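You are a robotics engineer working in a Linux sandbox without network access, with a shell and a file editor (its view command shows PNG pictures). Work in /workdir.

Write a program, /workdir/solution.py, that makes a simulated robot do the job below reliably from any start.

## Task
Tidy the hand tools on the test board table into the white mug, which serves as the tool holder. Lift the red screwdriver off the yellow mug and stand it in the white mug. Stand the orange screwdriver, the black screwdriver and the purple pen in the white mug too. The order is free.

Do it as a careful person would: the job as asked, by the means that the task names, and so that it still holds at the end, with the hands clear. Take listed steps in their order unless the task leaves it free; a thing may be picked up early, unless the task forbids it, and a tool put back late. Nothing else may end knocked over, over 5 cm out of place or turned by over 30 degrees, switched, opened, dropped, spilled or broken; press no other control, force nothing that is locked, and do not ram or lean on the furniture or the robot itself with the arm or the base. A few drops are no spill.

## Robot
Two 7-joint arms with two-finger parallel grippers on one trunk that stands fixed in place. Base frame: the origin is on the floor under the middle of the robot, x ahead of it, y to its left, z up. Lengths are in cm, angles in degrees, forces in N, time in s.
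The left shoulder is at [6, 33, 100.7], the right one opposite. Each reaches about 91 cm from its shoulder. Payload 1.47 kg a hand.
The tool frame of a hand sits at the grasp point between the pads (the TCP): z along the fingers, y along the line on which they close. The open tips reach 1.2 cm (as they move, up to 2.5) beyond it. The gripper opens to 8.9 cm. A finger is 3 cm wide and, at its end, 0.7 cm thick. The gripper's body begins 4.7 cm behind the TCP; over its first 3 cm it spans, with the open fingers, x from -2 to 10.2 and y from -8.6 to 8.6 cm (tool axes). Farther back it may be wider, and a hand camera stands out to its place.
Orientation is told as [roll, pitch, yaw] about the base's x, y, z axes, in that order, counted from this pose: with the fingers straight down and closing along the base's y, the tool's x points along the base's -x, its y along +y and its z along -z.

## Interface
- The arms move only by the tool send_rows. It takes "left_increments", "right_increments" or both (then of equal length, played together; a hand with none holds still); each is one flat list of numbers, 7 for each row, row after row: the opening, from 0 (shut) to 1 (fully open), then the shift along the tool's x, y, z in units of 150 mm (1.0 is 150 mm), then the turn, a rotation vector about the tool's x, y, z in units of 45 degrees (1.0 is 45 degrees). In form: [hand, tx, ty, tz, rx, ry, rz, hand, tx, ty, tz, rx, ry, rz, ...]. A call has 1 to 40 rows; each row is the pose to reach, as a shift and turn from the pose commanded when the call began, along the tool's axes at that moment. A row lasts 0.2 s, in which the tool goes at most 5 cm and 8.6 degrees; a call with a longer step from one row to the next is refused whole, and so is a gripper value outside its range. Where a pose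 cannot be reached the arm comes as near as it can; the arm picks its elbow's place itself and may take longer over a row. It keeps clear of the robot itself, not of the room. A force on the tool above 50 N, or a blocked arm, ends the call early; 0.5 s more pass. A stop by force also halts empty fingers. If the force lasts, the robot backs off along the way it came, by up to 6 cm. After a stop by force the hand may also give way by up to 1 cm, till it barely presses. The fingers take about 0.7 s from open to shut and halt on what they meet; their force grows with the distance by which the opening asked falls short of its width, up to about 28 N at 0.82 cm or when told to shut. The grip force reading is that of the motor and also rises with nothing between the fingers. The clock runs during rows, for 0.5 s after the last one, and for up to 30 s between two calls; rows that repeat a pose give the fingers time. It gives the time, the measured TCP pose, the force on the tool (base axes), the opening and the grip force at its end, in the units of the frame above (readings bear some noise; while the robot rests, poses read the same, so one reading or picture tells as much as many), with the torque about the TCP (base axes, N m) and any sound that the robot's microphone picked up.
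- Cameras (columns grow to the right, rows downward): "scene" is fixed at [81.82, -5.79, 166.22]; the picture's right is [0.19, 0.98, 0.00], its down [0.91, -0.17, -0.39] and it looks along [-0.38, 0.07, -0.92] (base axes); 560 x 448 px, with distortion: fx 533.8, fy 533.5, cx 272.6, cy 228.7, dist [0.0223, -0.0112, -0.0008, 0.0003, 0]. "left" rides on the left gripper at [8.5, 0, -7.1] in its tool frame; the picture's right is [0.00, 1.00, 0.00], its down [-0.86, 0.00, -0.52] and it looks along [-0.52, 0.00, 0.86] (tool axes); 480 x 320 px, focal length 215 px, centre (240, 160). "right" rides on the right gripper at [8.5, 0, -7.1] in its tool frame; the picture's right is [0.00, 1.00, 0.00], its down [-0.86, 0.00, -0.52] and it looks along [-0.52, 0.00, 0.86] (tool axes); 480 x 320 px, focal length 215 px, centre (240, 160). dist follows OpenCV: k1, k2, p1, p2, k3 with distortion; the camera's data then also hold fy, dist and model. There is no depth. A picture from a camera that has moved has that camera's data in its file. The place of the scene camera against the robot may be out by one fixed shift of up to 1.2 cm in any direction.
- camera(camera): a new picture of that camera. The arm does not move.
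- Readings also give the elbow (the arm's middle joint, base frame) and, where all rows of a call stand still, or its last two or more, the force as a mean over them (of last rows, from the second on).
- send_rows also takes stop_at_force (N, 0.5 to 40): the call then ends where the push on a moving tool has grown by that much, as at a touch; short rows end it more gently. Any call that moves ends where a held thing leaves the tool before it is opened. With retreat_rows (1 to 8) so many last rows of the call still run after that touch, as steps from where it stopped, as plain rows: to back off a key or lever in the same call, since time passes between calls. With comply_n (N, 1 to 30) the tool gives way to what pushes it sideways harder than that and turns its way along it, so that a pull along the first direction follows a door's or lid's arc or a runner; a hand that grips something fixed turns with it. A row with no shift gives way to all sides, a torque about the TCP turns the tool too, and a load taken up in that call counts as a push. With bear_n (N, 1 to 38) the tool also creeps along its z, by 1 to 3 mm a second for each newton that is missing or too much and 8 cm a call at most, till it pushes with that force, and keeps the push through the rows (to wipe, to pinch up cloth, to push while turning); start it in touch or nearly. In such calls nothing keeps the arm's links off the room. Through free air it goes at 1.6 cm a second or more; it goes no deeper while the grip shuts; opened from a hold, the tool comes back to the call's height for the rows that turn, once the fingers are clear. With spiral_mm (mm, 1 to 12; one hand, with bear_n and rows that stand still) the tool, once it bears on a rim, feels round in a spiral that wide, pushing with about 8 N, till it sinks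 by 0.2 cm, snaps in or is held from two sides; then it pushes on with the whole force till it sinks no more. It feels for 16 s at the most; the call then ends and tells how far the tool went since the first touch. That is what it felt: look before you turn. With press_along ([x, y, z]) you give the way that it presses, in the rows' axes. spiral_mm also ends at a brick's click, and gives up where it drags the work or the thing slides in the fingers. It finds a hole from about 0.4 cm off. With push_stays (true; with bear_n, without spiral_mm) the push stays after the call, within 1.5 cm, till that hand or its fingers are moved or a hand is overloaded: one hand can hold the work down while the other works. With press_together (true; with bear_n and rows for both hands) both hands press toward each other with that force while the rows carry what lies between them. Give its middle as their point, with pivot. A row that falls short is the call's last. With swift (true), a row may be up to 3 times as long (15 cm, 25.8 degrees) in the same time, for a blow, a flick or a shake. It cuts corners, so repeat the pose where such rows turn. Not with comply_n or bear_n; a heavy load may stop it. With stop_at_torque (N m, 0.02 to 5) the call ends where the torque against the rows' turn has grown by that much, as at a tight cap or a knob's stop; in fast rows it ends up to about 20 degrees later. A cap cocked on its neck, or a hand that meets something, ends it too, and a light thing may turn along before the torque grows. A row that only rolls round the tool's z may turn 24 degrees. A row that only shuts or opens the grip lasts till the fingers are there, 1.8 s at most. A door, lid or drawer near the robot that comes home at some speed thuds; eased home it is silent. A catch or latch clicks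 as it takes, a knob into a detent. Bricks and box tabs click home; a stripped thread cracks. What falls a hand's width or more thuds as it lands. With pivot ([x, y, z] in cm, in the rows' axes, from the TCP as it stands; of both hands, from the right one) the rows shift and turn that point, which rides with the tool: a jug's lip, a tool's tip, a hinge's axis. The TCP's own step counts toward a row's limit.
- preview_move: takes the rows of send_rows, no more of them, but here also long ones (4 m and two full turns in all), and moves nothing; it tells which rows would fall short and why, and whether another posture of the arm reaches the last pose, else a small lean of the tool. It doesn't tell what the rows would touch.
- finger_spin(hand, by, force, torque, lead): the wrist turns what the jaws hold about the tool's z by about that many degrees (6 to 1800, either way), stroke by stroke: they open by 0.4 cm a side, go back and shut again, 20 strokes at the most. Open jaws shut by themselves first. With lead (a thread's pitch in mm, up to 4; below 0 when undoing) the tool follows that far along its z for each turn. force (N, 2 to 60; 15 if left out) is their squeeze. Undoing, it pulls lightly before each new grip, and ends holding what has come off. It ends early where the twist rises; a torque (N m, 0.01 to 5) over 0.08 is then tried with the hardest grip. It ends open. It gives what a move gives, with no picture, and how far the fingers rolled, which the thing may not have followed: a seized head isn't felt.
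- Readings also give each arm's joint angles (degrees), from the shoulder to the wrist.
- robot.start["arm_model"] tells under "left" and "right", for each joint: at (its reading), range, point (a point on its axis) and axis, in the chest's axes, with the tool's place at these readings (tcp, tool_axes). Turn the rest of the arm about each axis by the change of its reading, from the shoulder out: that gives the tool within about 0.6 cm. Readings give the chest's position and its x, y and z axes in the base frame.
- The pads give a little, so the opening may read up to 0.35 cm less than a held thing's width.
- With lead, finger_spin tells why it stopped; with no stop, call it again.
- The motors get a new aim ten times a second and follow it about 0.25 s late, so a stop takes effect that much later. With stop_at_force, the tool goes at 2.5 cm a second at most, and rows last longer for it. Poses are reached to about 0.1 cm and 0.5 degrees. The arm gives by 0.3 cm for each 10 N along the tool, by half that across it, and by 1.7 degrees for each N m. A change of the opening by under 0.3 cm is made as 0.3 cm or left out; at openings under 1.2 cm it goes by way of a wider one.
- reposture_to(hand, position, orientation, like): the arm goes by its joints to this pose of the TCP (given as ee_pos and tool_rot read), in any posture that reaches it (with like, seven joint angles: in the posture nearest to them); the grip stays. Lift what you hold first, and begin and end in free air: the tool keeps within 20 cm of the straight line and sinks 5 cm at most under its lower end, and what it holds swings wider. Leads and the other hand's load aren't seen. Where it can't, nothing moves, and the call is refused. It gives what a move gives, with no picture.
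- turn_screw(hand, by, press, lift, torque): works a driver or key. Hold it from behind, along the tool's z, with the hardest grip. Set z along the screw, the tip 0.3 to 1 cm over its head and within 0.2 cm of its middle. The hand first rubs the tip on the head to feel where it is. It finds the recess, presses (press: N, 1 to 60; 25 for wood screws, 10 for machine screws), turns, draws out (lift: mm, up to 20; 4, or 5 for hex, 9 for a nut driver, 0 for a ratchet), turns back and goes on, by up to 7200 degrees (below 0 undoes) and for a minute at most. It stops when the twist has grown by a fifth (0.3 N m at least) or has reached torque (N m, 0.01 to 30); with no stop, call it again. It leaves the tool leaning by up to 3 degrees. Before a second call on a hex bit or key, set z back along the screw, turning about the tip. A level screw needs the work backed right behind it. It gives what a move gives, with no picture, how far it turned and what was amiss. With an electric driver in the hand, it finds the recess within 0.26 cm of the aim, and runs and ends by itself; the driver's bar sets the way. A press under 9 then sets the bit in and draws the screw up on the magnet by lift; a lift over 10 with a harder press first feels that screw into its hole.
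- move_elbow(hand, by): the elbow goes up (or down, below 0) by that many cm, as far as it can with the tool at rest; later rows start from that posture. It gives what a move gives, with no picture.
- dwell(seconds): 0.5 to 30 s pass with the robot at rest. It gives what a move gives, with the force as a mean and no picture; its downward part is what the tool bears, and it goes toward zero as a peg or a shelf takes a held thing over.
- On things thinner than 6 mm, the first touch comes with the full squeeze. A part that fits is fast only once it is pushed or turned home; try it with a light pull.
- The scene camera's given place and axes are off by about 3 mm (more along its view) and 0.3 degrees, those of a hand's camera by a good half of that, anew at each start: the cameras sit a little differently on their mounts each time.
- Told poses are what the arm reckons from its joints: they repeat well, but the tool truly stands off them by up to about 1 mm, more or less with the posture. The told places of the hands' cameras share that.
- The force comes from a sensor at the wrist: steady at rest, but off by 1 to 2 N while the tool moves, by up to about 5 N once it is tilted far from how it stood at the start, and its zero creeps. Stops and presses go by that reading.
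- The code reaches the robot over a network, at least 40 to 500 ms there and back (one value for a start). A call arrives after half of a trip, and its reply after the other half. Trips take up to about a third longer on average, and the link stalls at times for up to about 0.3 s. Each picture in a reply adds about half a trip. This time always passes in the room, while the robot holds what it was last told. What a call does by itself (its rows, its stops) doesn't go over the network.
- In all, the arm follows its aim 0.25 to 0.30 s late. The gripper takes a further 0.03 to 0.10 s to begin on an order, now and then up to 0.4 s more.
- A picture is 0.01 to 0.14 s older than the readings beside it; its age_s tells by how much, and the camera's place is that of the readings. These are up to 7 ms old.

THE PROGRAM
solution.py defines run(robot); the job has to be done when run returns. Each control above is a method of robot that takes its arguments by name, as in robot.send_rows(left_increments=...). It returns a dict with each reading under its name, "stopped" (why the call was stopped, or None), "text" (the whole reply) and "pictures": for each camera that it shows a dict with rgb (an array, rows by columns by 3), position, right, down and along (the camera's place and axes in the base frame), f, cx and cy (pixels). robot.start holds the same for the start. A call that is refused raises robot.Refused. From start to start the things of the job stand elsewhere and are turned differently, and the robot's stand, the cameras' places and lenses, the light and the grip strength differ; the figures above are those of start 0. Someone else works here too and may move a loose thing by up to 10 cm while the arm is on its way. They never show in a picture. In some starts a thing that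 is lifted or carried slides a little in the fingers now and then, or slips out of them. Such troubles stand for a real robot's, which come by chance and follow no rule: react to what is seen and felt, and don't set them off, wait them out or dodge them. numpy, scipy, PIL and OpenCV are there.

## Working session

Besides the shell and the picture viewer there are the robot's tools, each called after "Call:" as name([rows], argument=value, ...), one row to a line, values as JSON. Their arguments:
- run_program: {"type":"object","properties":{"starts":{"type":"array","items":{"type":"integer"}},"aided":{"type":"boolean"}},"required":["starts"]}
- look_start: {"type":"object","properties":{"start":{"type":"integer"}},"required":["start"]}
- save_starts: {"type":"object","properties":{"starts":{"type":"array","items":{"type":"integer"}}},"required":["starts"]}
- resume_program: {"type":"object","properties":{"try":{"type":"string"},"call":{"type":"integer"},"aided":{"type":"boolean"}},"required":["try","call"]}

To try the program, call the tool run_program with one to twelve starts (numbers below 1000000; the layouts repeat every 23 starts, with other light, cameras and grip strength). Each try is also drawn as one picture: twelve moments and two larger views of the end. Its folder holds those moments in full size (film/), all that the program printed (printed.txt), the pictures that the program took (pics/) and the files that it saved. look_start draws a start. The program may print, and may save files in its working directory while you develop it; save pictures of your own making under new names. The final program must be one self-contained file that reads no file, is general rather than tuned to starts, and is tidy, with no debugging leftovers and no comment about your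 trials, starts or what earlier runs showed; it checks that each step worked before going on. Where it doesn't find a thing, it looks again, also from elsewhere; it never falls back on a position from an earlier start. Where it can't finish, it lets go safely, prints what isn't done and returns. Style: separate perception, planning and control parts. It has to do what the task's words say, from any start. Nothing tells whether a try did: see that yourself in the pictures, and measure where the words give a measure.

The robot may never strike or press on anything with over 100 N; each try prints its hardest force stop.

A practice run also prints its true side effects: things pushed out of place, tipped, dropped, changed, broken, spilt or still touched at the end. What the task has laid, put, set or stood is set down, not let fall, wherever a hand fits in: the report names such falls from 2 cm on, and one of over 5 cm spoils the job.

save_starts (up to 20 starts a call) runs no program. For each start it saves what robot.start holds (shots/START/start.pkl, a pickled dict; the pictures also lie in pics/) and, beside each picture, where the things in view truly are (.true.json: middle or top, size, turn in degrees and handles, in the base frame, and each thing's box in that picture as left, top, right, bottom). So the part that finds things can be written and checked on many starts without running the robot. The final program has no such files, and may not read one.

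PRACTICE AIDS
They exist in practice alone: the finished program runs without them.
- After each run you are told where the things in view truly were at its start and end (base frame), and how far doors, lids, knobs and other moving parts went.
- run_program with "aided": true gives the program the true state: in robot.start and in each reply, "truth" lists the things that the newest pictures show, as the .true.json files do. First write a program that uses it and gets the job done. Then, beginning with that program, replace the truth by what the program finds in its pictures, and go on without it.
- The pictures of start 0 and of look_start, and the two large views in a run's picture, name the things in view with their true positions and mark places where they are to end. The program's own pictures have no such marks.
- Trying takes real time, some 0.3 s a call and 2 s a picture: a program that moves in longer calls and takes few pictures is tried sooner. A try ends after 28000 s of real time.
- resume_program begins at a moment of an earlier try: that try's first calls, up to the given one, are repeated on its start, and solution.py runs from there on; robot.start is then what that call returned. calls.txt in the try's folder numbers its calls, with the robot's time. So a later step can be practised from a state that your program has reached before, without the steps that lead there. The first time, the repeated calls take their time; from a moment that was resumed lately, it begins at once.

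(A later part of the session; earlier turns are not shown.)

```bash
cd /workdir; cat src/a_head.py src/b_see.py
```

```text
"""Stand three screwdrivers and a pen in the white mug.

Each tool is taken near its butt with the hand leaning back, turned upright, lowered till its
tip meets the mug's floor and let go.  The file has four parts: the shapes of things,
perception, planning and control.  Lengths are in cm, angles in radians unless named otherwise.
"""
from copy import copy
from dataclasses import dataclass, field, replace
from itertools import product

import cv2
import numpy as np
from scipy import ndimage, optimize
from scipy.spatial.transform import Rotation

# =====================================================================================
# Shapes of things
# =====================================================================================

TABLE_Z = 73.0
TABLE_DEPTH = 49.3                      # from the front edge to the foot of the test board
PANEL_SIZE = (13.6, 10.3, 27.2)
UP = np.array([0.0, 0.0, 1.0])
SIDES = ("left", "right")


@dataclass(frozen=True)
class ToolShape:
    """Places along a tool are counted back from its tip."""
    length: float
    radius: float                       # of the handle or barrel
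    profile: tuple                      # places and radii along the coloured part
    metal: tuple                        # places on the bare metal
    cap: tuple = ()                     # places on a black end cap
    thin: float = 0.18                  # radius of the metal

    @property
    def coloured(self):
        return self.profile[0][0], self.profile[-1][0]

    @property
    def middle(self):
        return sum(self.coloured) / 2


@dataclass(frozen=True)
class MugShape:
    radius: float
    height: float
    wall: float = 0.45
    floor: float = 0.6
    handle: float = 3.9                 # how far the handle stands out


SCREWDRIVER = ToolShape(15.0, 0.9, ((6.75, 0.75), (7.7, 0.6), (8.6, 0.88), (14.2, 0.88), (15.0, 0.5)),
                        metal=(0.6, 1.6, 2.6, 3.6, 4.6, 5.8))
PEN = ToolShape(14.2, 0.37, ((1.3, 0.37), (12.9, 0.37)), metal=(0.7, 0.95), cap=(13.3, 13.8))
TOOLS = {"red": SCREWDRIVER, "orange": SCREWDRIVER, "black": SCREWDRIVER, "purple": PEN}
MUGS = {"white": MugShape(4.4, 11.0), "yellow": MugShape(3.9, 9.2)}


def unit(v):
    v = np.asarray(v, float)
    return v / np.maximum(np.linalg.norm(v, axis=-1, keepdims=True), 1e-9)


def heading(angle):
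    """Level unit vectors with these bearings."""
    angle = np.asarray(angle, float)
    return np.stack([np.cos(angle), np.sin(angle), np.zeros_like(angle)], -1)


def turned(axis, angle):
    return Rotation.from_rotvec(unit(axis) * np.asarray(angle, float)[..., None]).as_matrix()


def segment_distance(points, a, b):
    along = np.clip((points - a) @ (b - a) / ((b - a) @ (b - a)), 0, 1)
    return np.linalg.norm(points - a - along[..., None] * (b - a), axis=-1)


@dataclass
class Tool:
    """A screwdriver or pen, in the base frame or, when held, in the frame of the hand."""
    name: str
    tip: np.ndarray
    axis: np.ndarray                    # from the butt to the tip

    @property
    def shape(self):
        return TOOLS[self.name]

    @property
    def butt(self):
        return self.at(self.shape.length)

    def at(self, back):
        return self.tip - np.asarray(back, float)[..., None] * self.axis

    def moved(self, position, rotation):
        return Tool(self.name, rotation @ self.tip + position, rotation @ self.axis)

    def seen_from(self, position, rotation):
        return Tool(self.name, rotation.T @ (self.tip - position), rotation.T @ self.axis)

    def spheres(self):
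        shape = self.shape
        back = np.linspace(shape.thin, shape.length - shape.radius, 12)
        return np.c_[self.at(back), np.where(back > shape.coloured[0], shape.radius, shape.thin)]

    def distance(self, points):
        shape = self.shape
        thick = self.at(shape.coloured[0] + shape.radius), self.at(shape.length - shape.radius)
        return np.minimum(segment_distance(points, *thick) - shape.radius,
                          segment_distance(points, self.tip, thick[0]) - shape.thin)

    def offset(self, other):
        """The larger of the distances between the ends of two poses."""
        return max(np.linalg.norm(self.tip - other.tip), np.linalg.norm(self.butt - other.butt))


@dataclass
class Mug:
    name: str
    xy: np.ndarray
    handle: float = None                # bearing of the handle, if it was seen

    @property
    def shape(self):
        return MUGS[self.name]

    @property
    def rim(self):
        return np.array([*self.xy, TABLE_Z + self.shape.height])

    @property
    def floor(self):
        return np.array([*self.xy, TABLE_Z + self.shape.floor])

    def distance(self, points):
        shape = self.shape
        flat = points[..., :2] - self.xy
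        out = np.hypot(flat[..., 0], flat[..., 1])
        above = points[..., 2] - self.rim[2]
        half = shape.wall / 2
        wall = np.hypot(out - shape.radius + half, np.maximum(above + half, 0)) - half
        ahead, aside = out, 0.0
        if self.handle is not None:
            way = heading(self.handle)[:2]
            ahead, aside = flat @ way, np.maximum(np.abs(flat @ (-way[1], way[0])) - 0.8, 0)
        beyond = np.maximum(np.abs(ahead - shape.radius - shape.handle / 2) - shape.handle / 2, 0)
        return np.minimum(wall, np.sqrt(beyond ** 2 + aside ** 2 + np.maximum(above + 1.0, 0) ** 2))

    def leaning(self, name, bearing):
        """A tool at rest in this mug, its tip at the far wall and its butt over the rim."""
        out, inner = heading(bearing), self.shape.radius - self.shape.wall
        tip = self.floor - (inner - 0.7) * out
        return Tool(name, tip, unit(tip - self.rim - (inner - 1.15 * TOOLS[name].radius) * out))

    def holds(self, tool):
        """Whether the tool stands in this mug."""
        low = min(tool.tip, tool.butt, key=lambda end: end[2])
        return (np.linalg.norm(low[:2] - self.xy) < self.shape.radius + 0.6
                and low[2] < self.rim[2] - 5 and abs(tool.axis[2]) > 0.6)


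@dataclass
class Panel:
    """The door entry panel, a tall box on the table."""
    xy: np.ndarray
    yaw: float

    def distance(self, points):
        local = (points - (*self.xy, TABLE_Z + PANEL_SIZE[2] / 2)) @ turned(UP, self.yaw)
        out = np.abs(local) - np.array(PANEL_SIZE) / 2
        return np.linalg.norm(np.maximum(out, 0), axis=-1) + np.minimum(out.max(-1), 0)


@dataclass
class Table:
    inward: np.ndarray                  # level unit vector from the front edge to the test board
    front: float

    def depth(self, points):
        """How far behind the front edge the points lie."""
        return points @ self.inward - self.front


@dataclass
class World:
    table: Table = None
    panel: Panel = None
    mugs: dict = field(default_factory=dict)
    tools: dict = field(default_factory=dict)

    def without(self, name):
        return replace(self, tools={n: t for n, t in self.tools.items() if n != name})

    def stands(self, name):
        return name in self.tools and self.mugs["white"].holds(self.tools[name])


# =====================================================================================
# Shape of the robot
# =====================================================================================

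FULL_OPENING = 8.9
PAD_REACH, PAD_HALF = 2.5, 1.5          # end and half width of a nearly shut pad in the tool frame
CAMERA_PLACE = np.array([8.5, 0.0, -7.1])
JOINT_LOW = np.radians([-130, -60, -130, 35, -150, -55, -166])
JOINT_HIGH = np.radians([130, 100, 130, 165, 150, 135, 166])
JOINT_EASY = np.radians([0, 5, 0, 95, 0, 60, 0])


class Arm:
    """Kinematics of one arm, for many postures at once."""

    def __init__(self, model, chest, chest_axes):
        frame = np.array(chest_axes, float).T
        self.rest = np.radians(model["at"])
        self.points = np.array(model["point"]) @ frame.T + chest
        self.axes = unit(np.array(model["axis"]) @ frame.T)
        self.tcp = frame @ model["tcp"] + chest
        self.tool = Rotation.from_matrix(frame @ np.array(model["tool_axes"]).T).as_matrix()
        self.skew = np.array([np.cross(np.eye(3), axis) for axis in self.axes])
        self.shoulder = self.points[1]
        self.spin = np.sign(self.axes[0, 2])            # the arms count their turns mirrored

    def forward(self, q):
        """TCP places and rotations, and the points and axes of the joints."""
        change = np.atleast_2d(q) - self.rest
        sin, cos = np.sin(change)[..., None, None], np.cos(change)[..., None, None]
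        steps = np.eye(3) + sin * self.skew + (1 - cos) * (self.skew @ self.skew)
        links = np.diff(np.vstack([self.points, self.tcp]), axis=0)
        points, axes = np.empty((2, len(change), 7, 3))
        place, rotation = self.points[0], np.eye(3)
        for j in range(7):
            points[:, j] = place
            rotation = rotation @ steps[:, j]
            axes[:, j] = rotation @ self.axes[j]
            place = place + rotation @ links[j]
        return place, rotation @ self.tool, points, axes

    def pose(self, q):
        position, rotation, _, _ = self.forward(q)
        return position[0], rotation[0]

    def solve(self, position, rotation, q, rounds=28, slack=None):
        """Postures near q that reach the poses, and which of them do.

        With slack, the joints move as the arm's own controller moves them, unchecked, and may
        end that far past their limits.
        """
        q = np.array(np.atleast_2d(q), float)
        position = np.broadcast_to(position, (len(q), 3))
        rotation = np.broadcast_to(rotation, (len(q), 3, 3))
        todo = np.arange(len(q))
        for _ in range(rounds):
            place, now, points, axes = self.forward(q[todo])
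            twist = Rotation.from_matrix(rotation[todo] @ now.transpose(0, 2, 1)).as_rotvec()
            error = np.c_[(position[todo] - place) / 30, twist]
            far = np.abs(error).max(1) > 1.5e-3
            todo, error = todo[far], error[far, :, None]
            if not len(todo):
                break
            jacobian = np.concatenate([np.cross(axes, place[:, None] - points) / 30, axes], 2)[far]
            if slack is None:
                push = (jacobian @ error)[..., 0]
                jacobian[((q[todo] <= JOINT_LOW) & (push < 0)) | ((q[todo] >= JOINT_HIGH) & (push > 0))] = 0
            square = jacobian.transpose(0, 2, 1) @ jacobian + 2e-3 * np.eye(6)
            step = (jacobian @ np.linalg.solve(square, error))[..., 0]
            q[todo] += step / np.maximum(1, np.abs(step).max(1, keepdims=True) / 0.35)
            if slack is None:
                q[todo] = np.clip(q[todo], JOINT_LOW, JOINT_HIGH)
        reached = np.ones(len(q), bool)
        reached[todo] = False
        if slack is not None:
            reached &= ((q > JOINT_LOW - slack) & (q < JOINT_HIGH + slack)).all(1)
        return q, reached

    def postures(self, position, rotation, like=None):
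        """Several postures for each pose: the poses' indices and the postures."""
        wrist = position - 24.7 * rotation[:, :, 2] - self.shoulder
        near = np.flatnonzero(np.linalg.norm(wrist, axis=1) < 72)
        if not len(near):
            return near, np.empty((0, 7))
        bearing = np.arctan2(wrist[near, 1], wrist[near, 0])
        upright = np.arctan2(rotation[near, 1, 0] + rotation[near, 0, 1], rotation[near, 0, 0] - rotation[near, 1, 1])
        roll = (bearing - upright + np.pi) % (2 * np.pi) - np.pi
        seeds = [] if like is None else [np.tile(like, (len(near), 1))]
        for swivel, wrist_turn in ((0, 0), (0.8, 0.8), (-0.8, -0.8), (0.8, -0.8), (-0.8, 0.8)):
            seed = np.tile(JOINT_EASY, (len(near), 1))
            seed[:, 0], seed[:, 2], seed[:, 4] = bearing + swivel, -swivel, wrist_turn
            seed[:, 6] = (roll - wrist_turn * 0.6 + np.pi) % (2 * np.pi) - np.pi
            seed[:, ::2] *= self.spin
            seeds.append(seed)
        index = np.tile(near, len(seeds))
        q, reached = self.solve(position[index], rotation[index], np.clip(np.vstack(seeds), JOINT_LOW, JOINT_HIGH))
        return index[reached], q[reached]

    def follow(self, q, shift, steps=4):
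        """Postures along a straight shift of the tool, and for which starts it can be made."""
        position, rotation, _, _ = self.forward(q)
        track, fine = [np.atleast_2d(q)], np.ones(len(position), bool)
        for k in range(1, steps + 1):
            q, reached = self.solve(position + shift * k / steps, rotation, track[-1], 7, np.radians(4))
            track.append(q)
            fine &= reached
        return np.stack(track, 1), fine

    def links(self, q):
        """Spheres (x, y, z, radius) that cover the arm from the wrist to the upper arm."""
        _, _, points, axes = self.forward(q)
        shoulder, top, elbow, wrist = (points[:, j] for j in (1, 2, 3, 4))
        back = axes[:, 4] * np.sign(np.sum(axes[:, 4] * (elbow - wrist), 1, keepdims=True))
        parts = [(wrist + 2.5 * axes[:, 5], 5.3), (wrist - 2.5 * axes[:, 5], 5.3)]
        parts += [(wrist + k * back, r) for k, r in ((7, 5.2), (14, 5.5), (21, 6), (28, 7))]
        parts += [(elbow, 10), (top, 7.5), (0.65 * top + 0.35 * shoulder, 7), (0.3 * top + 0.7 * shoulder, 8)]
        return np.stack([np.c_[centre, np.full(len(centre), radius)] for centre, radius in parts], 1)


def pad_spheres(opening):
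    rows = ((2.15, 0.36), (1.1, 0.6), (0.1, 0.6), (-0.8, 0.6))
    return np.array([(x * (PAD_HALF - r), side * (opening / 2 + r), z, r)
                     for (z, r), x, side in product(rows, (-1, 0, 1), (-1, 1))])


def palm_spheres(opening):
    """The fingers' linkage, the gripper's body, its camera and the last link."""
    bulge = 4.0 - 0.18 * max(opening - 2.7, 0)
    mirrored = [(0, opening / 2 + 1.0, -1.9, 1.2), (0, opening / 2 + 0.62 * bulge, -3.3, 1.1),
                (0, opening / 2 + bulge, -4.6, 1.1), (0, opening / 2 + 0.75 * bulge, -6.6, 1.2),
                (0.8, 3.3, -6.4, 2.0), (-0.8, 3.3, -6.4, 2.0), (0, 2.2, -10, 3.4), (0, 1.3, -14, 3.8),
                (-4, 0.6, -9.3, 2.1), (-4, 0.6, -10.8, 2.1)]
    middle = [(0, 0, -7.2, 2.9), (0, 0, -17.5, 4.8), (0, 0, -21, 4.8), (0, 0, -25, 5.5),
              (5, 0, -11, 1.0), (6.8, 0, -9.7, 1.0), (9, 0, -8, 2.0)]
    return np.array(mirrored + [(x, -y, z, r) for x, y, z, r in mirrored] + middle)


def placed(spheres, position, rotation):
    """Spheres of the tool frame, brought to each of the poses."""
    centres = position[:, None] + spheres[:, :3] @ rotation.transpose(0, 2, 1)
    return np.concatenate([centres, np.broadcast_to(spheres[:, 3:], (*centres.shape[:2], 1))], 2)


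# =====================================================================================
# Perception
# =====================================================================================

WOOD = np.array([150.0, 111.0, 62.0])   # every picture is balanced so that the table has this colour
CHROMA = {"wood": (0.11, 0.14), "grey": (0.02, 0.02), "red": (0.34, 0.01), "orange": (0.28, 0.14),
< truncated lines 352-492 >
...np.full(len(poses), TABLE_Z + half[2])]
    eye = np.einsum("nij,nj->ni", axes, view.eye - centre)
    edges = []
    for along, (a, b) in product(range(3), product((-1, 1), repeat=2)):
        i, j = (along + 1) % 3, (along + 2) % 3
        local = np.zeros((5, 3))
        local[:, along], local[:, i], local[:, j] = np.linspace(-0.8, 0.8, 5), a, b
        points = centre[:, None] + (local * half) @ axes
        across = 0.7 * unit(np.cross(axes[:, None, along], points - view.eye))
        change = sum(np.abs(view.step(colour, points, across, (1.0,))) for colour in ("light", "light", "pale"))
        shows = (a * eye[:, i] > half[i]) | (b * eye[:, j] > half[j])
        edges.append(np.where(shows[:, None], np.tanh(change), np.nan))
    top = np.array([(x, y, 1) for x, y in product((-0.8, 0, 0.8), repeat=2)]) * half
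    grey = view.sample("pale", centre[:, None] + top @ axes)
    return tally(0.0, (1.0, np.concatenate(edges, 1) - 0.25), (0.15, grey - 0.5))


def find_panel(views, table):
    grid = table_grid(table, 1.2, TABLE_Z + PANEL_SIZE[2]).reshape(-1, 3)
    grid = grid[np.abs(table.depth(grid) - TABLE_DEPTH / 2) < TABLE_DEPTH / 2 - 5]
    ring = grid[:, None] + 3.5 * heading(np.arange(6))
    grey = np.concatenate([view.sample("pale", ring) for view in views], 1)
    places = grid[(np.sum(grey > 0.5, 1) > 1) & (np.sum(grey < 0.3, 1) < 2), :2]
    starts = with_bearings(places, np.radians(range(0, 180, 12)))
    pose, score = search(lambda poses: sum(panel_match(view, poses) for view in views), starts, (0.7, 0.7, 0.1))
    return (Panel(pose[:2], pose[2]) if pose is not None else None), score


# ---- mugs

def mug_match(view, name, places):
    """Evidence of a mug's outline at these places: its rim behind, its foot in front."""
    shape = MUGS[name]
    out = heading(np.radians(range(0, 360, 10)))
    rim = np.c_[places, np.full(len(places), TABLE_Z + shape.height)][:, None] + shape.radius * out
    facing = np.sum((view.eye - rim) * out, -1, keepdims=True) > 0
    outline = view.step(name, rim - facing * (shape.height - 0.3) * UP, out, (0.2, 0.6))
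    lip = np.clip(view.ridge("light", rim - shape.wall / 2 * out, 0.6 * out) / 0.3, -0.3, 1)
    return tally(0.1, (0.75, outline), (0.25, lip))


def handle_match(view, mug):
    """Evidence for and against a mug's handle at each of the bearings."""
    shape, arc = mug.shape, np.linspace(-0.8, 0.8, 7)[:, None]
    circle = (shape.radius + 0.3) * heading(BEARINGS)
    view = copy(view)
    view.blank([np.vstack([mug.rim + circle, mug.rim + circle - shape.height * UP])], 1)
    colour = view.sample(mug.name, mug.rim + (shape.radius + 0.3 + 3.1 * np.cos(arc)) * heading(BEARINGS)[:, None]
                         - (0.5 + 0.3 * np.sin(arc)) * shape.height * UP)
    flanks = np.nan_to_num([np.roll(colour, steps, 0) for steps in (-6, 6)], nan=0.4)
    score = tally(0.0, (0.5, colour - flanks.max(0) - 0.1), (0.5, colour - flanks.mean(0) - 0.1))
    return ndimage.uniform_filter1d(score, 3, mode="wrap")


def find_mug(view, name, table):
    """The likeliest mug of this colour in the view, and how sure that is."""
    shape = MUGS[name]
    grid = table_grid(table, 0.7, TABLE_Z + shape.height).reshape(-1, 3)
    ring = view.sample(name, grid[:, None] + (shape.radius - 0.6) * heading(np.arange(8) * np.pi / 4))
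    places = grid[np.sum(ring > 0.4, 1) >= 4, :2]
    xy, score = search(lambda places: mug_match(view, name, places), places, (0.4, 0.4), 2)
    return (Mug(name, xy) if xy is not None else None), score


# ---- tools

def tool_match(view, name, tip, axis, unseen=0.25):
    """Evidence of a tool's coloured part and of its bare metal, at many poses."""
    shape = TOOLS[name]
    places, radii = np.array(shape.profile).T

    def at(back):
        return tip[:, None] - np.array(back)[:, None] * axis[:, None]

    sight = unit(at([shape.middle]) - view.eye)
    side = unit(np.cross(axis[:, None], sight))
    ahead = np.cross(sight, side)
    end_on = np.abs(np.sum(sight * axis[:, None], -1, keepdims=True))
    back = np.linspace(places[0] + 0.5, places[-1] - 0.8, 8)
    wide, reaches = np.interp(back, places, radii)[:, None], (0.15, min(0.5, 0.9 * shape.radius))
    left, right = (view.step(name, at(back) + wide * way, way, reaches) for way in (side, -side))
    ends = [view.step(name, at([places[k]]) + radii[k] * (0.8 * end_on * way + np.array([[-0.5], [0.5]]) * side),
                      way, (0.15, 0.45, 1.0)) for k, way in ((0, ahead), (-1, -ahead))]
    marks = [np.minimum(1.4 * view.ridge("pale", at(shape.metal), 0.6 * side), 1),
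             view.step("pale", at([0.0]), ahead, (0.3, 0.7))]
    if shape.cap:
        marks = [marks[0] - view.sample("black", at(shape.metal)), view.ridge("black", at(shape.cap), 0.8 * side)]
    return tally(unseen, (0.46, (left + right) / 4 + np.minimum(left, right) / 2), (0.3, np.concatenate(ends, 1)),
                 (0.24, np.concatenate(marks, 1)))


def lying_poses(name, poses):
    """Tips and axes from rows of x, y, z of the coloured part's middle, dip and bearing."""
    axis = np.cos(poses[:, 3:4]) * heading(poses[:, 4]) - np.sin(poses[:, 3:4]) * UP
    return poses[:, :3] + TOOLS[name].middle * axis, axis


def find_lying(view, name, places, dip):
    """The likeliest tool with its middle near one of the places, all of one height, either way round."""
    shape = TOOLS[name]
    places = places[view.sample(name, places) > 0.45]
    ring = view.sample(name, places[:, None] + (shape.radius + 0.9) * heading(np.arange(12) * np.pi / 6))
    purity = view.sample(name, places) - np.nan_to_num(ring, nan=0.3).mean(1)
    places = places[np.argsort(-purity)[:min(600, np.sum(purity > 0.2))]]
    if not len(places):
        return

    def resting(flat):
        return np.c_[flat[:, :2], np.tile((places[0, 2], dip), (len(flat), 1)), flat[:, 2]]

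    def score(flat):
        return tool_match(view, name, *lying_poses(name, resting(flat)))

    bearings = np.radians(range(0, 180, 3))
    ways = heading(bearings)[:, None]
    lines = places[:, None, None] + np.linspace(-0.4, 0.4, 7)[:, None] * np.ptp(shape.coloured) * ways
    streak = tally(0.25, (1.0, view.ridge(name, lines, (shape.radius + 0.5) * np.cross(UP, ways))))
    starts = np.vstack([np.c_[places[:, :2], bearings[streak.argmax(1)] + turn] for turn in (0, np.pi)])
    rough, _ = search(score, starts, (0.3, 0.3, 0.05), 4)
    slid = rough[:2] + np.arange(-6, 6.1, 0.3)[:, None] * heading(rough[2])[:2]
    for turn in (0, np.pi):
        flat, best = search(score, with_bearings(slid, [rough[2] + turn]), (0.15, 0.15, 0.02), 1)
        yield propped(view, name, resting(flat[None])[0], best)


def propped(view, name, pose, score):
    """The tool and its score, raised or tilted from this pose if it clearly lies on something."""
    shape = TOOLS[name]
    ray = (view.eye - pose[:3]) / (view.eye[2] - pose[2])

    def raised(change):
        return pose + np.c_[change[:, :2], np.zeros(len(change)), change[:, 3:]] + np.outer(change[:, 2], (*ray, 0, 0))

    def free_score(change):
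        tip, axis = lying_poses(name, raised(change))
        butt = tip - (shape.length - 1) * axis
        sunk = np.maximum(TABLE_Z + 0.2 - tip[:, 2], 0) + np.maximum(TABLE_Z + shape.radius - butt[:, 2], 0)
        return tool_match(view, name, tip, axis) - np.abs(change[:, 2:4]) @ (0.02, 0.15) - sunk

    change, free = climb(free_score, np.zeros(5), (0.2, 0.2, 1.0, 0.12, 0.03), 22)
    better = free > score + 0.05
    tip, axis = lying_poses(name, raised(better * change[None]))
    return Tool(name, tip[0], axis[0]), free if better else score


def find_standing(view, name, mug):
    """The likeliest tool that stands on its tip in this mug, and its score."""
    inner = mug.shape.radius - mug.shape.wall
    foot, top = inner - 0.7, inner - 1.15 * TOOLS[name].radius
    if name == "black":                 # the mug's floor is as dark as this handle
        view = copy(view)
        view.blank([mug.floor + (inner - 0.3) * heading(np.radians(range(0, 360, 20)))], 1)
        view.maps[name] = 1.6 * view.maps[name] * np.clip(-1.3 * view.maps["light"] - 0.3, 0, 1)

    def poses(offsets):
        tip = mug.floor + np.c_[offsets[:, :2], np.zeros(len(offsets))]
        return tip, unit(tip - mug.rim - np.c_[offsets[:, 2:], np.zeros(len(offsets))])

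    def score(offsets):
        low, high = np.linalg.norm(offsets[:, :2], axis=1), np.linalg.norm(offsets[:, 2:], axis=1)
        odd = 0.1 * np.maximum(low - foot, 0) + 0.1 * np.maximum(high - top, 0) + 0.02 * np.abs(high - top)
        return tool_match(view, name, *poses(offsets), unseen=0.1) - odd

    feet = np.vstack([(0, 0), foot * heading(np.radians(range(0, 360, 30)))[:, :2]])
    starts = np.array([(*a, *b) for a, b in product(feet, top * heading(np.radians(range(0, 360, 8)))[:, :2])])
    offsets, best = search(score, starts, (0.7, 0.7, 0.25, 0.25), 2)
    tip, axis = poses(offsets[None])
    return Tool(name, tip[0], axis[0]), best


def sight_gap(view, world, points):
    """By how much the lines of sight to these points miss the mugs and the panel."""
    rays = points + np.arange(0, 40, 1.3).reshape(-1, *[1] * points.ndim) * unit(view.eye - points)
    gaps = [np.maximum(np.linalg.norm(rays[..., :2] - mug.xy, axis=-1) - mug.shape.radius, rays[..., 2] - mug.rim[2])
            for mug in world.mugs.values()]
    return np.min([world.panel.distance(rays) - 0.5, *gaps], (0, 1))


def tool_candidates(view, name, world):
    """Where the tool may be, with scores: on the table, across a mug or in one."""
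    shape = TOOLS[name]
    grid = table_grid(world.table, 0.4, TABLE_Z + shape.radius).reshape(-1, 3)
    lying = list(find_lying(view, name, grid, 0.0))
    for mug in world.mugs.values():
        near = grid[np.linalg.norm(grid[:, :2] - mug.xy, axis=1) < mug.shape.radius + 1] + mug.shape.height * UP
        dip = 0.0 if shape is PEN else np.arctan2(shape.radius - shape.thin, 1.75 * mug.shape.radius)
        lying += [(tool, score - 0.12 * (mug.name == "white")) for tool, score in find_lying(view, name, near, dip)]
    for tool, score in lying:
        if world.table.depth(tool.at(shape.middle)) > 0:
            yield tool, score * np.mean(sight_gap(view, world, tool.at(np.linspace(*shape.coloured, 8))) > 0)
    for mug in world.mugs.values():
        tool, score = find_standing(view, name, mug)
        yield tool, score - 0.12 * (mug.name == "yellow")


def shows_in(view, name, mug):
    """Whether some of a tool's colour shows in the mouth of the mug.  Black always does."""
    offsets = np.array(list(product(np.arange(-4, 4, 0.1), repeat=2)))
    offsets = offsets[np.linalg.norm(offsets, axis=1) < mug.shape.radius - 0.6]
    area = 0.01 * np.sum(view.sample(name, mug.rim + np.c_[offsets, np.zeros(len(offsets))]) > 0.6)
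    return name != "black" and area > 0.3


def find_tool(view, name, world):
    """The tool's pose if the view shows it.  Less evidence will do where it was last known."""
    known, white = world.tools.get(name), world.mugs.get("white")
    fair = []
    for tool, score in tool_candidates(view, name, world):
        expected = 0.0 if known is None else np.exp(-(tool.offset(known) / 3) ** 2)
        needed = 0.48 if known is None else 0.56 - 0.16 * expected
        if white is not None and white.holds(tool):
            if world.stands(name):
                expected, needed = 1.0, 0.3
            if shows_in(view, name, white):
                needed = 0.1
        if score > needed:
            fair.append((score + 0.12 * expected, tool))
    return max(fair, key=lambda entry: entry[0])[1] if fair else None


# ---- keeping track

class Watch:
    """What is known of the table, kept up to date from views."""

    SURE = {"white": 0.33, "yellow": 0.22, "panel": 0.35}

    def __init__(self):
        self.world = World()
        self.handles = dict.fromkeys(MUGS, 0.0)         # the evidence so far for each bearing
        self.wood = 0.0                 # how wooden each cell of the table top looked when last seen

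    def furnish(self, views):
        """Finds the table and the panel.  Whether both are sure."""
        self.world.table = find_table(views)
        if self.world.table is None:
            return False
        self.world.panel, score = find_panel(views, self.world.table)
        return score > self.SURE["panel"]

    def update(self, view, slack=0.0, held=None):
        """Takes in a view and names the things it shows.  Changes within the slack are ignored."""
        world, seen = self.world, set()
        for name in MUGS:
            mug, score = find_mug(view, name, world.table)
            if score > self.SURE[name]:
                seen.add(name)
                self.place_mug(mug, handle_match(view, mug), slack)
        for name in TOOLS:
            if name == held or (world.stands(name) and "white" not in seen):
                continue
            if tool := find_tool(view, name, world):
                seen.add(name)
                if name not in world.tools or tool.offset(world.tools[name]) > slack:
                    world.tools[name] = tool
        grid = table_grid(world.table, CELL, TABLE_Z)
        wood, clear = view.sample("wood", grid), sight_gap(view, world, grid)
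        steep = unit(view.eye - grid)[..., 2] > 0.6
        self.wood = np.where((wood > 0.5) & (clear > 0) | (wood < 0.5) & (clear > 5) & steep, wood, self.wood)
        return seen

    def place_mug(self, mug, handle, slack):
        """Notes where a mug is; what stands in it goes along."""
        known = self.world.mugs.setdefault(mug.name, mug)
        shift = np.array([*(mug.xy - known.xy), 0])
        if np.linalg.norm(shift) > slack:
            for name, tool in self.world.tools.items():
                if known.holds(tool):
                    self.world.tools[name] = replace(tool, tip=tool.tip + shift)
            known.xy = mug.xy
        evidence = self.handles[mug.name] = handle + 0.9 * self.handles[mug.name] * (np.linalg.norm(shift) < 2.5)
        known.handle = BEARINGS[evidence.argmax()] if evidence.max() > 0.2 else None

    def bare(self):
        """A function that tells how far points lie inside the part of the table that is bare but for the tools."""
        table = self.world.table
        grid = table_grid(table, CELL, TABLE_Z)
        under_tools = [tool.distance(grid) < 0.9 for tool in self.world.tools.values()]
        patches, _ = ndimage.label(np.any([self.wood > 0.5, *under_tools], 0))
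        by_mugs = np.any([np.linalg.norm(grid - mug.floor, axis=-1) < 12 for mug in self.world.mugs.values()], 0)
        room = CELL * ndimage.distance_transform_edt(np.pad(np.isin(patches, patches[by_mugs]) & (patches > 0), 1))
        axes = np.array([np.cross(UP, table.inward), table.inward]) / CELL

        def inside(points):
            return ndimage.map_coordinates(room, np.moveaxis((points - grid[0, 0]) @ axes.T + 1, -1, 0), order=1)
        return inside
```

```bash
cd /workdir; sed -n 1,150p src/b_see.py
```

```text
# =====================================================================================
# Perception
# =====================================================================================

WOOD = np.array([150.0, 111.0, 62.0])   # every picture is balanced so that the table has this colour
CHROMA = {"wood": (0.11, 0.14), "grey": (0.02, 0.02), "red": (0.34, 0.01), "orange": (0.28, 0.14),
          "purple": (0.11, -0.13), "yellow": (0.13, 0.25), "green": (-0.2, 0.12), "blue": (-0.12, -0.17)}
BEARINGS = np.radians(range(0, 360, 4))
CELL = 0.6                              # of the map of the table top
BALL = unit([p for p in product((-1, 0, 1), repeat=3) if any(p)])


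class View:
    """A picture as maps of how much each pixel has of a colour; NaN where the robot covers it."""

    def __init__(self, picture, covers):
        self.eye = np.array(picture["position"], float)
        self.frame = np.array([picture[key] for key in ("right", "down", "along")], float).T
        self.focal = np.array([picture["f"], picture.get("fy", picture["f"])])
        self.centre = np.array([picture["cx"], picture["cy"]])
        self.distortion = picture.get("dist")
        self.maps = self.colours(np.asarray(picture["rgb"]))
        self.blank([ball[:3] + 1.1 * ball[3] * BALL for ball in covers
                    if np.linalg.norm(ball[:3] - self.eye) > ball[3] + 2.5], 4)

    @staticmethod
    def colours(rgb):
        hue, saturation, value = cv2.split(cv2.cvtColor(np.float32(rgb / 255), cv2.COLOR_RGB2HSV))
        wooden = (hue > 24) & (hue < 42) & (saturation > 0.44) & (value > 0.22)
        gain = WOOD / np.median(rgb[wooden], 0) if wooden.mean() > 0.02 else 1.0
        red, green, blue = cv2.split(cv2.GaussianBlur(np.float32(rgb * gain), (0, 0), 0.6))
        total = red + green + blue
        u, v = (red - green) / (total + 20), (green - blue) / (total + 20)
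        apart = np.array([(u - a) ** 2 + (v - b) ** 2 for a, b in CHROMA.values()])
        weights = np.exp((apart.min(0) - apart) / (2 * 0.05 ** 2))
        maps = dict(zip(CHROMA, weights / weights.sum(0)))
        lit = [cv2.blur(cv2.blur(image, (51, 51)), (51, 51)) for image in (maps["wood"] * total, maps["wood"])]
        level = (lit[0] + 0.05 * WOOD.sum()) / (lit[1] + 0.05)
        tint = np.hypot(u, v) / np.hypot(*CHROMA["wood"])
        maps["light"] = np.log(total / level + 0.1)
        maps["pale"] = np.clip(1.1 - 1.05 * tint, 0, 1)
        maps["white"] = np.clip(1.6 * maps["pale"], 0, 1) * np.clip(total / level / 0.9, 0, 1)
        maps["black"] = (np.clip((0.68 - tint * np.sqrt(total / level)) / 0.3, 0, 1)
                         * np.clip(0.45 - 0.75 * maps["light"], 0, 1))
        return {name: np.float32(image) for name, image in maps.items()}

    def blank(self, bodies, margin):
        """Gives up the pixels that show these convex bodies, and a margin round them."""
        covered = np.zeros(self.maps["wood"].shape, np.uint8)
        for outline in map(self.project, bodies):
            outline = np.clip(outline[np.isfinite(outline[:, 0])], -3e3, 3e3).round().astype(np.int32)
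            if len(outline) > 2:
                cv2.fillConvexPoly(covered, cv2.convexHull(outline), 1)
        covered = cv2.dilate(covered, np.ones((2 * margin + 1,) * 2, np.uint8)) > 0
        self.maps = {name: np.where(covered, np.nan, image) for name, image in self.maps.items()}

    def project(self, points):
        local = (points - self.eye) @ self.frame
        flat = local[..., :2] / np.where(local[..., 2:] > 0.5, local[..., 2:], np.nan)
        if self.distortion is not None:
            k1, k2, p1, p2, k3 = self.distortion
            x, y = flat[..., 0], flat[..., 1]
            r2 = np.minimum(x * x + y * y, 1)
            skew = np.stack([2 * p1 * x * y + p2 * (r2 + 2 * x * x), p1 * (r2 + 2 * y * y) + 2 * p2 * x * y], -1)
            flat = flat * (1 + r2 * (k1 + r2 * (k2 + r2 * k3)))[..., None] + skew
        return flat * self.focal + self.centre

    def sample(self, colour, points):
        """The map's values where these points show; NaN where they do not."""
        pixels = np.float32(np.clip(np.nan_to_num(self.project(points), nan=-9), -9, 9e3)).reshape(-1, 2)
        padded = np.resize(pixels, (len(pixels) // 512 + 1, 512, 2))
        values = cv2.remap(self.maps[colour], padded, None, cv2.INTER_LINEAR, borderValue=np.nan)
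        return values.ravel()[:len(pixels)].reshape(points.shape[:-1])

    def step(self, colour, edge, outward, reaches):
        """How much more of the colour there is just inside the edge points than just outside."""
        offsets = np.multiply.outer(reaches, np.broadcast_to(outward, edge.shape))
        return (self.sample(colour, edge - offsets) - self.sample(colour, edge + offsets)).mean(0)

    def ridge(self, colour, points, aside):
        """How much more of the colour there is at the points than to either side of them."""
        flanks = np.maximum(self.sample(colour, points + aside), self.sample(colour, points - aside))
        return self.sample(colour, points) - flanks


def tally(unseen, *parts):
    """The weighted sum of each part's mean evidence, with a set value for what cannot be seen."""
    return sum(weight * np.nan_to_num(values, nan=unseen).mean(-1) for weight, values in parts)


def climb(score, start, spread, rounds=16):
    """The parameters near start with the highest score, and that score."""
    noise = np.random.default_rng(0).normal(size=(rounds, 60, len(start)))
    centre = best = np.array(start, float)
    for k in range(rounds):
        tries = np.vstack([best, centre, centre + np.multiply(spread, 0.8 ** k * noise[k])])
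        values = score(tries)
        order = np.argsort(-values)
        best, centre = tries[order[0]], tries[order[:6]].mean(0)
    return best, values[order[0]]


def search(score, starts, spread, count=4):
    """Climbs from the best few of many starts that differ from each other."""
    if not len(starts):
        return None, -np.inf
    values = np.concatenate([score(part) for part in np.array_split(starts, len(starts) // 3000 + 1)])
    peaks = []
    while len(peaks) < count and values.max() > -np.inf:
        start = starts[values.argmax()]
        values[(np.abs(starts - start) <= 5 * np.array(spread)).all(1)] = -np.inf
        peaks.append(climb(score, start, spread))
    return max(peaks, key=lambda peak: peak[1])


def table_grid(table, spacing, height):
    """Points at one height over the table top."""
    depth, across = np.meshgrid(np.arange(0.5, TABLE_DEPTH, spacing), np.arange(-85, 85, spacing))
    return ((depth + table.front)[..., None] * table.inward + across[..., None] * np.cross(UP, table.inward)
            + height * UP)


def with_bearings(places, bearings):
    return np.c_[np.repeat(places, len(bearings), 0), np.tile(bearings, len(places))]


# ---- furniture

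def find_table(views):
    """The table, from where its wood ends at the front edge and at the test board."""
    def score(poses):
        inward = heading(poses[:, 0])[:, None]
        edge = (poses[:, 1, None, None] * inward + np.arange(-70, 71, 3)[:, None] * np.cross(UP, inward)
                + TABLE_Z * UP)
        return sum(np.nansum(view.step("wood", edge, -inward, (0.7, 2.0, 4.0)), 1)
                   + np.nansum(view.step("wood", edge + TABLE_DEPTH * inward, inward, (1.5, 3.0)), 1) for view in views)

    starts = np.array(list(product(np.radians(range(-90, 91, 3)), np.arange(10, 76, 2.0))))
    (bearing, front), edge_points = search(score, starts, (0.02, 1.0))
    return Table(heading(bearing), front) if edge_points > 12 else None


def panel_match(view, poses):
    """Evidence of the panel's grey top and of its edges at these poses (x, y, yaw)."""
    half = np.array(PANEL_SIZE) / 2
    axes = np.stack([heading(poses[:, 2]), heading(poses[:, 2] + np.pi / 2), np.tile(UP, (len(poses), 1))], 1)
    centre = np.c_[poses[:, :2], np.full(len(poses), TABLE_Z + half[2])]
    eye = np.einsum("nij,nj->ni", axes, view.eye - centre)
```

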